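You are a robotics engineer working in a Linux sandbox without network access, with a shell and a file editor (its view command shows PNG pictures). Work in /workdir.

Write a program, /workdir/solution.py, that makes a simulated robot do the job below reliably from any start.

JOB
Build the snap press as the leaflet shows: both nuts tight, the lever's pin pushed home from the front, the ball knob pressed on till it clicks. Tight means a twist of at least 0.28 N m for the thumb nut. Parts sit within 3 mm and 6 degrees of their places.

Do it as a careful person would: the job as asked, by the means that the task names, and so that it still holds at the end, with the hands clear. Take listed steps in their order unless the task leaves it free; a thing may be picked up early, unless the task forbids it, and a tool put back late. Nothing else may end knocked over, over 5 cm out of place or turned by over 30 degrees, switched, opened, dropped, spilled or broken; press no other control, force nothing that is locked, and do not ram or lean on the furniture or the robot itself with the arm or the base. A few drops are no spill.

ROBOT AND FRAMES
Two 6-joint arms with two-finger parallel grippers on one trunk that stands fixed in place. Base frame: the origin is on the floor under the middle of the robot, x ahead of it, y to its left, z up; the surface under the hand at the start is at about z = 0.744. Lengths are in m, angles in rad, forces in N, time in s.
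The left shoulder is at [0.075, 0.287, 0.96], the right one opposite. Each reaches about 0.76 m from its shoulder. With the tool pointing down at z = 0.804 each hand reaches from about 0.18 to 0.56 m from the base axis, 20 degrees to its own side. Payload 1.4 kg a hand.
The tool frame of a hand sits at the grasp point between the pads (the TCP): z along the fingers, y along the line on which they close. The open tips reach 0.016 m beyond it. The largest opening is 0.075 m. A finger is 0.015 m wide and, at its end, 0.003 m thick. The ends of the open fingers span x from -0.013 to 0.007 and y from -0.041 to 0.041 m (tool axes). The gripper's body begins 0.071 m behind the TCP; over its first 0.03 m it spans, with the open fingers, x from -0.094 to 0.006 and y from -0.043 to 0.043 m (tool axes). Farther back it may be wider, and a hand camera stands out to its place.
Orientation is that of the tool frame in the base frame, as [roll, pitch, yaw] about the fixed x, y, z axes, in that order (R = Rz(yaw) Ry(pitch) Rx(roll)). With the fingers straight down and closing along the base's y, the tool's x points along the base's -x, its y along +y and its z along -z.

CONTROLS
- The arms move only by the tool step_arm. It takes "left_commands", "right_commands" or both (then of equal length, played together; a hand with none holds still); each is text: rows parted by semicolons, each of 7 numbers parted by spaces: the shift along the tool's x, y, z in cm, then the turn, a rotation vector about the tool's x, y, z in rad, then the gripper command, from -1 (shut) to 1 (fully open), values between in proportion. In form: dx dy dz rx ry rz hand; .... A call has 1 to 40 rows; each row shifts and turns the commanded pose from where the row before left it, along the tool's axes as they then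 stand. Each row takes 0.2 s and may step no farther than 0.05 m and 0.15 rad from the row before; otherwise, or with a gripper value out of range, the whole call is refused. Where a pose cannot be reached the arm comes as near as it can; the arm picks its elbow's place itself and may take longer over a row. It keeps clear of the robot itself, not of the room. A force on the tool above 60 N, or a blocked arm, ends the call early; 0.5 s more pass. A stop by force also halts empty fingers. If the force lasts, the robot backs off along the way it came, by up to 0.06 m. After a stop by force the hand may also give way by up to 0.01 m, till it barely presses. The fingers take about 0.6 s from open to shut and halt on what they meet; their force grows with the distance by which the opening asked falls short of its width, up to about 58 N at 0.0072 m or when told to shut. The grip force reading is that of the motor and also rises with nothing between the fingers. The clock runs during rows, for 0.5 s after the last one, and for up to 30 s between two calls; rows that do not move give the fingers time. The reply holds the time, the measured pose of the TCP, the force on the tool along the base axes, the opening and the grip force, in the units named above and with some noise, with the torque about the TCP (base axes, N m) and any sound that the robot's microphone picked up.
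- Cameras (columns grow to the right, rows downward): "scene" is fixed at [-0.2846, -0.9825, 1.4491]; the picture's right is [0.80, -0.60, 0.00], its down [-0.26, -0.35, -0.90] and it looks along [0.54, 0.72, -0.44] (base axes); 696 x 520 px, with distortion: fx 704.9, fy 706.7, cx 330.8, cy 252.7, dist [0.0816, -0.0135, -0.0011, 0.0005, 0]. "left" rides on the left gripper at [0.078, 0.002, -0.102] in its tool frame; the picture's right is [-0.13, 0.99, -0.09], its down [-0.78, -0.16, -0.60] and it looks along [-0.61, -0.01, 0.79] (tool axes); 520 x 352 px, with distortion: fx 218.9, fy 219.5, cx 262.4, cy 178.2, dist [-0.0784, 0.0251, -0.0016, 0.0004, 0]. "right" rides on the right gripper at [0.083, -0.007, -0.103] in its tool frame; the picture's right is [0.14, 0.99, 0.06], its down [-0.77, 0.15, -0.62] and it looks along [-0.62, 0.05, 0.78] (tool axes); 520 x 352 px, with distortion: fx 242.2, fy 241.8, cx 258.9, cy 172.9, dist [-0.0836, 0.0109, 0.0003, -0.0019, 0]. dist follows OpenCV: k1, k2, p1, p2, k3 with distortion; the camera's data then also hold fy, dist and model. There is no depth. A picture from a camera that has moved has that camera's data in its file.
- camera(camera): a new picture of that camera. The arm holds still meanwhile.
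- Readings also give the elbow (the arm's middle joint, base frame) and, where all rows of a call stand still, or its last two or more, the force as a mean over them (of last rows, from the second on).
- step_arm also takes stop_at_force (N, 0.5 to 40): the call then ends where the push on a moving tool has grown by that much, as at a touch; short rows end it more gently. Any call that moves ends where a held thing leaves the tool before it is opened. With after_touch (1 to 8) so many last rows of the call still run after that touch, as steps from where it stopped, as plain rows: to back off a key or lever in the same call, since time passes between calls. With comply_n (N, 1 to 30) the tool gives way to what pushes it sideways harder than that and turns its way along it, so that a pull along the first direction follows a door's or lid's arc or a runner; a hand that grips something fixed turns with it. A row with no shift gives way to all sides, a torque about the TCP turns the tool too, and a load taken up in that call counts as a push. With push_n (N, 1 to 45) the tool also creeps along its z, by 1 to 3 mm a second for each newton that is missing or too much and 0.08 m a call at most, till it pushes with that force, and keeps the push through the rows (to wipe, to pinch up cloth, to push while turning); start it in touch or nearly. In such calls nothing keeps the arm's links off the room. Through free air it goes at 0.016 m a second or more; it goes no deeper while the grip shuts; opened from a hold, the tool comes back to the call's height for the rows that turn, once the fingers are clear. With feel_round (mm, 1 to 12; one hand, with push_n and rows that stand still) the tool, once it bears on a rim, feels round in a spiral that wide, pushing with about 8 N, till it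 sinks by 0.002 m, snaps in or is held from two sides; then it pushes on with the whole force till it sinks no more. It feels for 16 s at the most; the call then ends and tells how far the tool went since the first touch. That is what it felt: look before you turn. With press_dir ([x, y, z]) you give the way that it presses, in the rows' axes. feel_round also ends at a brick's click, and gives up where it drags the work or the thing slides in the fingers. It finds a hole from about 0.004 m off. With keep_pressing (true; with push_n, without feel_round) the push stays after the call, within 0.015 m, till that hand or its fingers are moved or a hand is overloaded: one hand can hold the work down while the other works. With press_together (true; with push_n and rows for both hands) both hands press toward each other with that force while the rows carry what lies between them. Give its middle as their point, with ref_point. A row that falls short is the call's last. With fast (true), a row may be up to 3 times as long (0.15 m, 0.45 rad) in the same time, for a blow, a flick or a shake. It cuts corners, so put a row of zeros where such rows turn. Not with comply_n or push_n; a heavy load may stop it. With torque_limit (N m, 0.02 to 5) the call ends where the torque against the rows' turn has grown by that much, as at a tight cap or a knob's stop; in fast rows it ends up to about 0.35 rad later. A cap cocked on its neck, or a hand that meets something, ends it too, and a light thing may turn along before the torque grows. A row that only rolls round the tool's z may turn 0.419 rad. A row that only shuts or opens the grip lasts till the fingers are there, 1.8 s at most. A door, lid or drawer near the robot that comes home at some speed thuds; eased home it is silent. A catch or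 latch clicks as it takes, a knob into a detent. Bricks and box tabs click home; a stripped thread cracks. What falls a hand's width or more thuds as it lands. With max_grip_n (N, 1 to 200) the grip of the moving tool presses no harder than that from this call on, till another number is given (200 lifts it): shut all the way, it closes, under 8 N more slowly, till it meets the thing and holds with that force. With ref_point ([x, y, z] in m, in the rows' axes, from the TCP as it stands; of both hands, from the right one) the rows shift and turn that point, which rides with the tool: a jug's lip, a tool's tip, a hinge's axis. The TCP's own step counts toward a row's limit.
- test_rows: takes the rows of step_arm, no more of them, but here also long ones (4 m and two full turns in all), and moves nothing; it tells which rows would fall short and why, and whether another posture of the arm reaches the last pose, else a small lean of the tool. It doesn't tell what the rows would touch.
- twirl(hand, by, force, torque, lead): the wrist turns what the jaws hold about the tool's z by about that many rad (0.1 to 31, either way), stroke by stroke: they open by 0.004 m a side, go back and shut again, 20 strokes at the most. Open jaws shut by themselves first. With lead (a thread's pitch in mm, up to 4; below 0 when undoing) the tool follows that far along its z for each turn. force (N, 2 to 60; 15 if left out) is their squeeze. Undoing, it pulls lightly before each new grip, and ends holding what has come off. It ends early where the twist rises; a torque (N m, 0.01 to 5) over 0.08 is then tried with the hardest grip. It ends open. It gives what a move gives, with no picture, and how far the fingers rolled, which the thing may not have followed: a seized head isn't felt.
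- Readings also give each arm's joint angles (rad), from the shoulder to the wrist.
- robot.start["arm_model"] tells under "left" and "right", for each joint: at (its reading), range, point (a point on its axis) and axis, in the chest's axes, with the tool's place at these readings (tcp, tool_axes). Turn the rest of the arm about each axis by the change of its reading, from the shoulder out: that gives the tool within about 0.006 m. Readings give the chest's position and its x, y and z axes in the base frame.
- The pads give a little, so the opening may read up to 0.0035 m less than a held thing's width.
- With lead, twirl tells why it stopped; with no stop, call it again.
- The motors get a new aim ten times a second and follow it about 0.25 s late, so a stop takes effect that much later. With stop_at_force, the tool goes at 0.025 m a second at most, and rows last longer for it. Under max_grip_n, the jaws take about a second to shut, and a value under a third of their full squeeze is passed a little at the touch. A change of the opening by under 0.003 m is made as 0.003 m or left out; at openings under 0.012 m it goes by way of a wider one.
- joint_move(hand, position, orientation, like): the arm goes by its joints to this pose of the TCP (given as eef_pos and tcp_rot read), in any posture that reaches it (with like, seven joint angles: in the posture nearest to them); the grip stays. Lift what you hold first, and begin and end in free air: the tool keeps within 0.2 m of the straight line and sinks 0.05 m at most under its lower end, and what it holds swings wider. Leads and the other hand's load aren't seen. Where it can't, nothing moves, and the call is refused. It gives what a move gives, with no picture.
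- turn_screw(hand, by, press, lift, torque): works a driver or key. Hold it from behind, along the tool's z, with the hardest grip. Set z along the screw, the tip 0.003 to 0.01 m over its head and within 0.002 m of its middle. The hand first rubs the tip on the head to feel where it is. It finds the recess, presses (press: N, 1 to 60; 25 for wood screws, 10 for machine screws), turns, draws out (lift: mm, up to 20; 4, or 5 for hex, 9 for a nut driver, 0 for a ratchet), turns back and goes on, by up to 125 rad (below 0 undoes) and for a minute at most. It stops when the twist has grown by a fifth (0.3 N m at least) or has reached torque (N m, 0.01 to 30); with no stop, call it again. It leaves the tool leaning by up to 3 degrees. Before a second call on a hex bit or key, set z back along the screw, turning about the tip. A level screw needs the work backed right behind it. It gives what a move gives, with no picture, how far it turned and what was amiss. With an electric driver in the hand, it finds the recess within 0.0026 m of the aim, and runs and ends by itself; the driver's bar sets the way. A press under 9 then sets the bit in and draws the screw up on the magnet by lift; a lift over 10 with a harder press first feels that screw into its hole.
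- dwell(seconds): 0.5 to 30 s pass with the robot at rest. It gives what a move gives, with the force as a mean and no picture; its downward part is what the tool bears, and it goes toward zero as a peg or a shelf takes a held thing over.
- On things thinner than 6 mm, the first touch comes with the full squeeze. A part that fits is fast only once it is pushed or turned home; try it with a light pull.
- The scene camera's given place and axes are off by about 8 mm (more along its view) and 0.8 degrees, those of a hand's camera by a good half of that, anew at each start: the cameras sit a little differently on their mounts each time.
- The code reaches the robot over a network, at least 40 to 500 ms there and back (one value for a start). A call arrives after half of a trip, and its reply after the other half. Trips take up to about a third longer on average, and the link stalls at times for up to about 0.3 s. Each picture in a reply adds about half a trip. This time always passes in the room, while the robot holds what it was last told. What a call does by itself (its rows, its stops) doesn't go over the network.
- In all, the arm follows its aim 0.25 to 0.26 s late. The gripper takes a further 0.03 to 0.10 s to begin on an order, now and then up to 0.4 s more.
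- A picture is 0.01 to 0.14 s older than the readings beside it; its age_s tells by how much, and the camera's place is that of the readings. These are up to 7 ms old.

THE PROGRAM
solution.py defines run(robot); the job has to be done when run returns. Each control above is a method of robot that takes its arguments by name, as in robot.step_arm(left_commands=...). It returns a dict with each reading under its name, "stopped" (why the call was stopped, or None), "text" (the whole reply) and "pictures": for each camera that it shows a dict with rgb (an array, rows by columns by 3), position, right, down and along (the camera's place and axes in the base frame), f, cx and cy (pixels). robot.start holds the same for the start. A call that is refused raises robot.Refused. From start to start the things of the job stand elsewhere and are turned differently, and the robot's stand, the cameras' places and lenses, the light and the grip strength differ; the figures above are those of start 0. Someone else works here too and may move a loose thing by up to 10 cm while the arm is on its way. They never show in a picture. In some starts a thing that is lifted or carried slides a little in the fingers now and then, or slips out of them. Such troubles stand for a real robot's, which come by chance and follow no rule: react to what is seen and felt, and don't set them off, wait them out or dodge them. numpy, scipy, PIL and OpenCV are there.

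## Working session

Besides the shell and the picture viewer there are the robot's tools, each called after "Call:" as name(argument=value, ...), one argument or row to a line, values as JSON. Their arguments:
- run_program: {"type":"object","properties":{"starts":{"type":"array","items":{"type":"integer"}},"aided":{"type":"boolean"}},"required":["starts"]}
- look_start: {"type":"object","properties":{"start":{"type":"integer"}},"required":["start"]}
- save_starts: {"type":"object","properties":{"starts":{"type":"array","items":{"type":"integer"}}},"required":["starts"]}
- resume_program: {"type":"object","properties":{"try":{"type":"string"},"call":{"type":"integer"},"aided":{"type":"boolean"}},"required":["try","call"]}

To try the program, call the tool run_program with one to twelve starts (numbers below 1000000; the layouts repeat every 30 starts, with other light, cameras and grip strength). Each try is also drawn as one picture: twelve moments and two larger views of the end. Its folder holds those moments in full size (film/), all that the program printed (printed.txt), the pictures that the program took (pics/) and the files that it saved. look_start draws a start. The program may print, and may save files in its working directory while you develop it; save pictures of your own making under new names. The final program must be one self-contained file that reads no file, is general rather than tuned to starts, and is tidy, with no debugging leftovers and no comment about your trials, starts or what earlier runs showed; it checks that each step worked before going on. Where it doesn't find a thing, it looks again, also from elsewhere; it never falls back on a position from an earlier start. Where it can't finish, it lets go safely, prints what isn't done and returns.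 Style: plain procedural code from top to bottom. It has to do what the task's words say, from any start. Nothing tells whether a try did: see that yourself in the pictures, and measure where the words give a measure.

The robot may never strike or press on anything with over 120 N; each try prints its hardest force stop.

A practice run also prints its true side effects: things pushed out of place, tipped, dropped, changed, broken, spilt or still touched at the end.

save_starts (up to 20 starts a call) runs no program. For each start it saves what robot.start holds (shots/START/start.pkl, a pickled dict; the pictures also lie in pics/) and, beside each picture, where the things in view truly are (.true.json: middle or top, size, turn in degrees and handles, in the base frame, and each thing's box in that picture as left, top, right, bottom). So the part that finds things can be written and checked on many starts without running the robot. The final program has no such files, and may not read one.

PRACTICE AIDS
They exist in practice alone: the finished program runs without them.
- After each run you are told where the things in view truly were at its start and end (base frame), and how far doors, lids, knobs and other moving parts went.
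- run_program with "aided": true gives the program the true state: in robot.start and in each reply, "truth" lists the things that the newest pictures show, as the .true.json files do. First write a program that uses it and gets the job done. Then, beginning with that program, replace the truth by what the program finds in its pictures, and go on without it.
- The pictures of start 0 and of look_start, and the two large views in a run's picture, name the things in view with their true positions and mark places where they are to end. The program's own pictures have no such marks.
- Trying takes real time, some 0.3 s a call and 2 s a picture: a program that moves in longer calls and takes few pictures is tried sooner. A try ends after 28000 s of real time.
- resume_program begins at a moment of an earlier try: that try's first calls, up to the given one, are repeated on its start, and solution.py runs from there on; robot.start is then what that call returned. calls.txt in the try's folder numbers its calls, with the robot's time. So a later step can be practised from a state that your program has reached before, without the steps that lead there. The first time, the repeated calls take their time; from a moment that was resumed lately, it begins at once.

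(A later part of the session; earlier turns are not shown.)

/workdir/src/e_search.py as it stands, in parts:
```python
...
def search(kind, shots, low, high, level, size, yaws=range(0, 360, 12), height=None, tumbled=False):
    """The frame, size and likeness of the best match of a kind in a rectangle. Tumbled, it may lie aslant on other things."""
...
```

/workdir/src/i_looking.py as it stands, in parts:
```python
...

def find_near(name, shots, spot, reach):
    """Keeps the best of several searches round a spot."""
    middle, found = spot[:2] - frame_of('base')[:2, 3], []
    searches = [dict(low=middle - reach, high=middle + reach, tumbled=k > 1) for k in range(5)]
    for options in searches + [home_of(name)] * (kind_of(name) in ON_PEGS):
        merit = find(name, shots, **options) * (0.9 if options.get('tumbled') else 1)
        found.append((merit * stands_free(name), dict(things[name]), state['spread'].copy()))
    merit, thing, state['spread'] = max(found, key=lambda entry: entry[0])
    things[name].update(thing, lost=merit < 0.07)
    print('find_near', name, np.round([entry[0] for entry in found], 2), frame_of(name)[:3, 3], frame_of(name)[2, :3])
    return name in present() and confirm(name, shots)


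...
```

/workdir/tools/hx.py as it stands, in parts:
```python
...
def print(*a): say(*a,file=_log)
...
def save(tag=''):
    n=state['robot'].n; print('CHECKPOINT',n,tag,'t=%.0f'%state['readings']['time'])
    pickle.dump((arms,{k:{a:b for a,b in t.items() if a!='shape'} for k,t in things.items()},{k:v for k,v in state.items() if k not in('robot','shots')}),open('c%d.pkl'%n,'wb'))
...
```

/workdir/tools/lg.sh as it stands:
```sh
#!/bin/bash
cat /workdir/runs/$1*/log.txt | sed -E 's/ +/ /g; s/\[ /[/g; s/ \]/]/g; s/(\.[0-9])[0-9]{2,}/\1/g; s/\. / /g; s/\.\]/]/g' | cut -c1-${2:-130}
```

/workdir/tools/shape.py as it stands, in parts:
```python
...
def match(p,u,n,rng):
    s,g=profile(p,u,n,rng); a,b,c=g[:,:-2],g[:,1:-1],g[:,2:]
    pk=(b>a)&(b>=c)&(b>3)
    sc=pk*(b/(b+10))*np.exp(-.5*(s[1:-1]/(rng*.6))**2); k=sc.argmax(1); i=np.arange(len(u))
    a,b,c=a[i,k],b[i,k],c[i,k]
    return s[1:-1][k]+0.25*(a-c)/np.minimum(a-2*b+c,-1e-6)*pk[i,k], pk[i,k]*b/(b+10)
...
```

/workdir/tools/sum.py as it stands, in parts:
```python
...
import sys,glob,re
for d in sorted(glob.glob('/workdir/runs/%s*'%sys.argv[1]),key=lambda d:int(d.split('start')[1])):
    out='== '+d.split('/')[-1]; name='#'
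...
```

```bash
cd /workdir/tools
cat > ev.py <<'E'
"""ev.py RUN : one line of events per start"""
import sys,glob,re
for d in sorted(glob.glob('/workdir/runs/%s*'%sys.argv[1])):
    o=[]; n=0; pl=0
    for l in open(d+'/log.txt'):
        l=re.sub(r' +',' ',l.strip()).replace('[ ','[').replace(' ]',']'); w=l.split()
        if not w: continue
        if w[0]=='look': n=w[1]
        elif w[0]=='CHECKPOINT': o.append('|%s@%s'%(''.join(x[:2] for x in w[3:-1]) or 'end',w[1]))
        elif w[0]=='pick':
            if float(w[-3])>3.5 or w[-1]!='0' or w[1]=='head': o.append('%s%s%.0f%s'%(w[1][:2],w[-4][0].upper(),float(w[-3]),'s'+w[-1] if w[-1]!='0' else ''))
        elif w[0]=='aside': o.append('>')
        elif w[0]=='draw': o.append('DRAW%s'%n+('inf' if 'inf' in l else ''))
        elif w[0]=='entered':
            if w[-1]!='1': o.append('e'+w[1][:2]+w[-1])
        elif w[0]=='Trying': o.append('!%s(%s)'%(n,l[18:]))
        elif w[0]=='confirm':
            v=[float(x) for x in re.search(r'\[(.*?)\]',l).group(1).split()]
            if not v or max(v)+sum(v)/len(v)<.88: o.append('?%s%s'%(w[1][:2],n))
        elif w[0]=='find_near': o.append('F'+w[1][:2])
        elif w[0]=='slid?': o.append('slid')
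        elif w[0]=='hand': o.append('HANDOVER%s'%n)
        elif w[0]=='place': o.append('.')
        elif w[0]=='pressed': o.append('p'+w[3])
        elif w[0] in('STOPPED','CRASH','BUILT'): o.append(w[0])
        elif re.match(r'\[\d+\]$',w[0]) and 'snap' not in l:
            m=re.search(r'\(row \d+: (.*?)[;(]',l); o.append(w[0]+(m.group(1)[-22:] if m else re.sub(r'stopped in row.*?: ','',l[len(w[0]):])[:45]))
    s=' '.join(o); s=re.sub(r'(\|\w+@\d+ )+(?=\|)','',s).replace('. ','.')
    print(d[14:],s[:int(sys.argv[2]) if len(sys.argv)>2 else 900])
E
python ev.py 037
```

```text
037_start31 |dita@20 heL3 > Fdi DRAW44 Fdi DRAW62inf diL12s10 > [74] the held thing left the tool; the commanded  !73(die table slipped out) Fdi Fdi DRAW82 !84(die table is not where it was) Fdi Fdi ?di94 Fdi Fdi Fdi DRAW104 !107(die table is not where it was) Fdi ?di112 Fdi diL7 > |fe@179 Ffe DRAW183 !185(fence is not where it was) Ffe Ffe DRAW194 Ffe DRAW210 Ffe feR4 > |ra@403 [414] the held thing left the tool; the commanded  !411(ram slipped out) Fra ?ra418 Fra ?ra420 Fra ?ra422 Fra |he@453 heL0 !461(head is not where it was) Fhe heL0 [479] the held thing left the tool; the commanded  !478(head slipped out) Fhe heL1 ehe2 |nu1@536 enu2 [684] the held thing left the tool; the commanded  [690] the held thing left the tool; the commanded  [701] the held thing left the tool; the commanded  [749] the held thing left the tool; the commanded  [755] the held thing left the tool; the commanded  |nu2@783 !
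037_start33 |dita@20 heL3 > |sp2@172 ?sp214 |he@286 heL0 |pi@570 ...p1.2 p1.|kn@687 ekn8 BUILT |end@867
037_start34 |dita@20 Fdi DRAW25 Fdi diL7 > diL7 > diR4 |fe@143 efe2 |sp2@239 !241(spring 2 is not where it was) Fsp ?sp283 |he@354 heL3 > heR1 |nu1@418 [570] the held thing left the tool; the commanded  [575] the held thing left the tool; the commanded  [580] the held thing left the tool; the commanded  [590] the held thing left the tool; the commanded  [602] the held thing left the tool; the commanded  |nu2@631 [632]joint 4 at its end  !631(left arm was stopped) ?nu668 !668(nut 2 is not to be seen on its stud) [870] the held thing left the tool; the commanded  [908] the held thing left the tool; the commanded  [972] the held thing left the tool; the commanded  |pi@1012 .......p0.1 |kn@1122 ekn4 STOPPED |end@1438
037_start38 |dita@20 Fdi heL3 > diL5 > |he@309 heR0 |nu1@367 [482] the held thing left the tool; the commanded  [487] the held thing left the tool; the commanded  [492] the held thing left the tool; the commanded  [497] the held thing left the tool; the commanded  [502] the held thing left the tool; the commanded  [507] the held thing left the tool; the commanded  [517] the held thing left the tool; the commanded  |pi@705 leL4 > ........p-0.6 |kn@826 BUILT |end@864
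037_start41 ?le20 |dita@20 Fle |sp2@163 ?sp202 |he@278 heL1 |nu1@320 [425] the held thing left the tool; the commanded  ?nu450 |nu2@454 ?nu494 !494(nut 2 is not to be seen on its stud) ?nu711 |pi@715 .p0.6 p0.3 |kn@822 BUILT |end@861
037_start44 ?le20 |dita@20 Fle diL5 > |fe@101 Ffe DRAW106 Ffe DRAW122 Ffe DRAW138 Ffe feLinf !156(rasp reaches the fence) Ffe DRAW160 Ffe DRAW178 Ffe DRAW196 Ffe feLinf !214(rasp reaches the fence) Ffe DRAW218 Ffe DRAW236 Ffe DRAW254 Ffe feLinf !272(rasp reaches the fence) Ffe DRAW276inf DRAW276inf DRAW276inf feLinf !276(rasp reaches the fence) Ffe DRAW280inf DRAW280inf DRAW280inf feLinf !280(rasp reaches the fence) Ffe DRAW284inf DRAW284inf DRAW284inf feLinf !284(rasp reaches the fence) Ffe DRAW288inf DRAW288inf DRAW288inf feLinf !288(rasp reaches the fence) Ffe DRAW292inf DRAW292inf DRAW292inf feLinf !292(rasp reaches the fence) Ffe DRAW296inf DRAW296inf DRAW296inf feLinf !296(rasp reaches the fence) STOPPED |end@296
```

View /workdir/runs/037_start31/film.png

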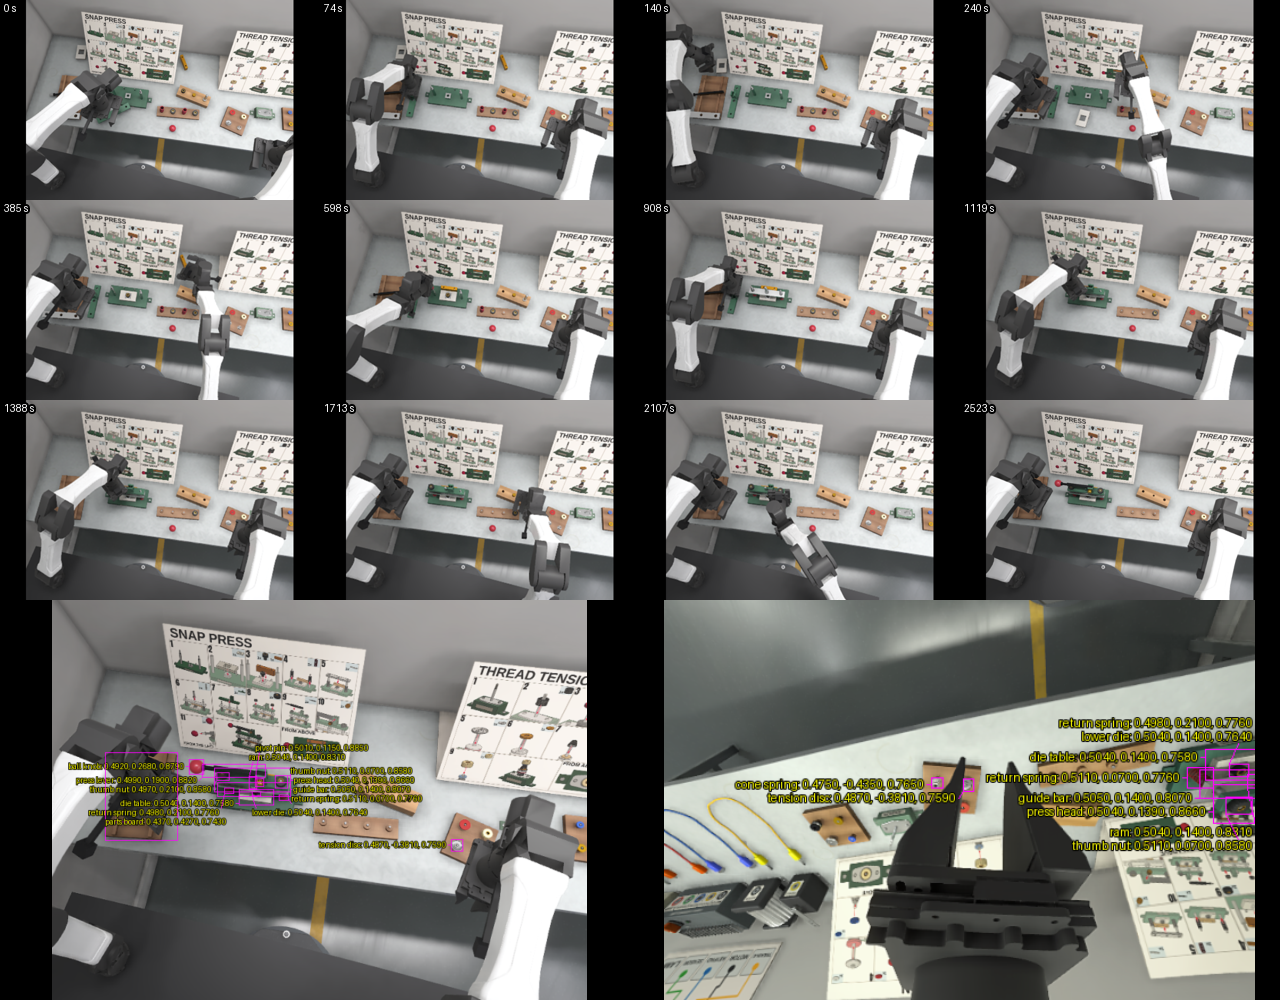

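```bash
cd /workdir/tools; sed -i "s/and 'snap' not in l:/and 'snap' not in l and 'left the tool' in l: o.append('~')\n        elif re.match(r'\\\\[\\\\d+\\\\]$',w[0]) and 'snap' not in l:/" ev.py; python ev.py 037_start31 2000 | cut -c560-; ./lg.sh 037_start34 95 | awk '/CHECKPOINT 1122/,0' | sed -n '7,76p'
```

```text
826 !826(nut 2 is not to be seen on its stud) |pi@1079 ........p-0.2 |kn@1187 BUILT |end@1235
 look 1134 l kn80
carry knob 0.3
 look 1136 l ba60 nu50 le45 kn75
 [0 0 27] None [-1.3 1.7 26.2] [0.6 0.1 0.1] [0 -0.1 0.2]
 [-1.3 1.7 27] [0 0 0] [-2.5 4 25.6] [4.1 -2.2 0.4] [0.2 0.7 -0.7]
 [-1.5 -2.6 25] None [-2.5 0.8 25.1] [4.1 -2.3 0.8] [0.4 0.4 -0.6]
 look 1140 l ba54 nu56 le53 kn73
 [-1.5 -2.6 23] None [-0.1 -1.8 23.1] [4.5 -2.6 -0.2] [0.4 0.4 -1.4]
 [-1.5 -2.6 23] None [-3.4 -1 23] [4.4 -2.6 0.4] [0.4 0.9 -1.4]
 [-1.5 -2.6 23] None [-0.9 -3.2 22.9] [4.4 -2.6 -0] [-0.7 0.5 -0.8]
 [-1.5 -2.6 23] None [-1.4 -2.4 22.9] [4.4 -2.6 0] [1.6 -0.6 0.4]
 [-1.5 -2.6 18] [0 0 -2.5] [-3 -1.6 18.7] [4.1 -2.6 0.1] [-1.2 2.9 -0.3]
 [-0.2 -2.2 18] [0.2 0.39 -2.5] [-1.5 -2 20.1] [4.2 -2.8 -0.2] [-1.1 2.9 -0.4]
 [0.4 -1.4 18] [0.45 0.7 -2.5] [0.7 -1.3 20] [4.4 -2.4 -0.1] [-1.3 2.9 0.4]
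 [0.4 -0.2 18] [0.6 1.1 -2.5] [1.6 0.1 20] [4.3 -2.8 -0.1] [1.1 3.6 0.1]
 [0.3 1 18] [0.9 1.5 -2.5] [1.3 1.5 20] [4.5 -2.8 -0.1] [0.6 2.2 0.6]
 [0.6 2 18] [1.1 1.9 -2.5] [2.6 1 19.7] [4.8 -2.7 -0.5] [0.5 2.1 0.3]
 [0.4 3.2 18] [1.35 2.3 -2.5] [1.2 7.4 20.4] [5 -3.1 -0.1] [-1.2 2.4 1.2]
 [1.2 7.4 27] [0 0 0] [2.8 6.7 26.8] [-3.9 2.6 -0.3] [-0.9 0.3 1]
 [1.5 2.6 25] None [1.6 6.3 26.5] [-4 2.4 0.2] [1.8 -0.1 -1.2]
 look 1154 l ba58 nu54 le50 kn69
 [1.5 2.6 23] None [3.5 -0.4 23.2] [-4.2 2.4 -0.5] [-1.2 -0.2 0.9]
 [1.5 2.6 23] None [0.4 3 23.2] [-4.3 2.4 0.3] [0.1 0.2 0.2]
 [1.5 2.6 23] None [3.1 0.5 23.2] [-4.2 2.7 -0.5] [-2.3 -0.6 -0.4]
 [1.5 2.6 23] None [1.3 3.5 23.3] [-4.3 2.3 0.2] [1.8 0.6 -0.6]
 [1.5 2.6 18] [-0 -0 -2.5] [1 3.8 18.7] [-4.6 2.3 0.2] [1.5 3.8 -0.3]
 [1.4 1.5 18] [-0.2 -0.39 -2.5] [1.7 0.8 19.4] [-4.6 2.2 0.4] [0 2.1 -1.2]
 [0.5 0.9 18] [-0.45 -0.7 -2.5] [0.5 1 19.2] [-4.6 2.3 0.4] [1.6 3.8 -0.5]
 [-0 0 18] [-0.6 -1.1 -2.5] [-1.3 0.6 19.2] [-4.6 2.3 0.5] [2.2 4 -1.9]
 [0.1 -1.2 18] [-0.9 -1.5 -2.5] [-0.9 -1.9 19.1] [-4.5 2.5 0.5] [0.4 3.7 -1.2]
 [-0.5 -2 18] [-1.1 -1.9 -2.5] [-1 -2.7 19.1] [-4.6 2.3 0.4] [2.4 4.3 -1.8]
 [-1.2 -2.8 18] [-1.35 -2.3 -2.5] [-3.9 -3.6 19.1] [-4.5 2.5 0.8] [0 5.3 -0.4]
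 [0 0 27] [0 0 0] [-1.4 -1.1 24.5] [-0.4 0.4 0.1] [1.6 0.5 -0.9]
 [-1.3 -1.2 27] [0 0 0] [-2.1 -2.9 27] [-4.5 0.2 -0.1] [-0.3 -0.4 0.6]
 [0 3 25] None [0.2 2.2 25.4] [-4.8 -0.2 0.1] [1 0.1 0.2]
 look 1170 l ba58 nu51 le53 kn68
 look 1171 r nu50 le54 kn52
 [0 3 23] None [-0.4 4.5 23.6] [-4.8 -0.2 0.3] [0.6 0.1 0.4]
 [0 3 18] [-0 -0 -2.5] [-1.9 3.1 18.1] [-5.2 0.1 0.5] [0.7 3.1 -0.3]
 [1 2 18] [-0 -0.45 -2.5] [3.5 -1.8 18.6] [-5.1 0 -0.5] [0.4 2.4 -1.2]
 [-0.8 1 18] [-0 -0.9 -2.5] [1 -1 18.7] [-5.1 -0.1 -0.6] [1.1 4.1 -0.8]
 [-1.3 0 18] [-0 -1.35 -2.5] [-0.2 -2 18.6] [-5.2 -0.1 -0.5] [1.7 4.1 -1.3]
 [-1.2 -1 18] [-0 -1.8 -2.5] [1.4 -5 18.5] [-5 0.1 -0.6] [-0.5 4 -0.4]
 [1.4 -5 27] [0 0 0] [0.8 -7.7 25] [4.4 0.5 0] [-0.8 -1.3 -1.4]
 [-0 -3 25] None [-1.1 -4.2 24.5] [4.8 0.2 0.1] [2.1 0.5 -0.5]
 look 1180 l ba58 nu51 le50 kn68
 look 1181 r nu57 le57 kn47
 [-0 -3 23] None [-0.9 -2.9 23.2] [5 -0.3 0.2] [-1.7 -0.2 -0.4]
 [-0 -3 23] None [1.9 -4.4 23.2] [5.1 -0.2 -0.2] [-1.6 -0.2 0.9]
 [-0 -3 23] None [-0.7 -2.5 23.2] [5 -0.2 0.3] [0.8 0.6 0.1]
 [-0 -3 23] None [0.3 -4.1 22.7] [4.9 -0.1 -0] [-1.3 -0.6 0.1]
 [-0 -3 18] [0 0 -2.5] [0.4 -3 17.7] [4.6 0 -0.2] [0.6 2.9 -0.3]
 [-0.2 -2 18] [0 0.45 -2.5] [0.9 -3.1 18.7] [4.6 -0.2 -0.2] [1 2.9 0.2]
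 [-0.6 -1 18] [0 0.9 -2.5] [-2.2 -0.8 11.8] [5 0.8 -0.3] [0.9 1.3 0.8]
entered knob 4
 [0 0 9.8] [-0 -0 -4] [-2.8 -4.3 2.5] [0.3 1 1] [-1.7 0.2 -1.2]
 [0 0 0.5] [-0 -0 -4] [0.8 -1.3 0.6] [-0.8 0.9 -1.3] [0.1 4.3 0.3]
 [-0 -0 -1.4] [-0 -0 -4] [-0.6 -1.5 0.5] [-0.8 -1.2 1] [1.2 5.3 0.1]
 [-0 -0 -1.5] [-0 -0 -7] [1.2 -3 0.1] [-0.2 0.7 -1.4] [-0.9 7.7 -0.3]
 [-0 -0 -1.9] [-0 -0 -10] [2.6 -2.3 -0.1] [-0.7 0.1 -0.3] [-1.3 11.5 -0.1]
 [-0 -0 -2.1] [-0 -0 -13] [0.5 -3.1 -1] [-0.1 -0.6 -1.5] [2.6 15.2 1]
 [-0 -0 -3] [-0 -0 -16] [4.8 -3.9 -0.8] [0.3 0.9 -0.7] [-0.4 17.5 -0.2]
 [0 -0 -0.8] [0 0 0] [2.8 -0.2 0.7] [0 0.1 -0.4] [0.8 1.8 0.8]
 look 1197 l ba58 nu57 le51 kn76
 look 1199 l ba55! nu52 le54 kn76
 look 1201 l ba57 nu56 le52 kn74
 look 1203 l ba57 nu53 le51 kn70
 look 1205 l ba57 nu53 le50 kn77
 look 1210 l ba59 nu52 he53 gu47 le52 di74
confirm knob [0.75] [-0 -0 1.5 0 -0.2 -0]
```

```bash
cd /workdir; wc -l src/*.py
```

```text
  161 src/a_geometry.py
  126 src/b_shapes.py
  182 src/c_belief.py
  213 src/d_vision.py
  135 src/e_search.py
   94 src/f_motion.py
  119 src/g_clear.py
  197 src/h_grasps.py
  180 src/i_looking.py
  194 src/j_handling.py
  116 src/k_fitting.py
   64 src/l_nuts.py
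  140 src/m_job.py
 1921 total
```

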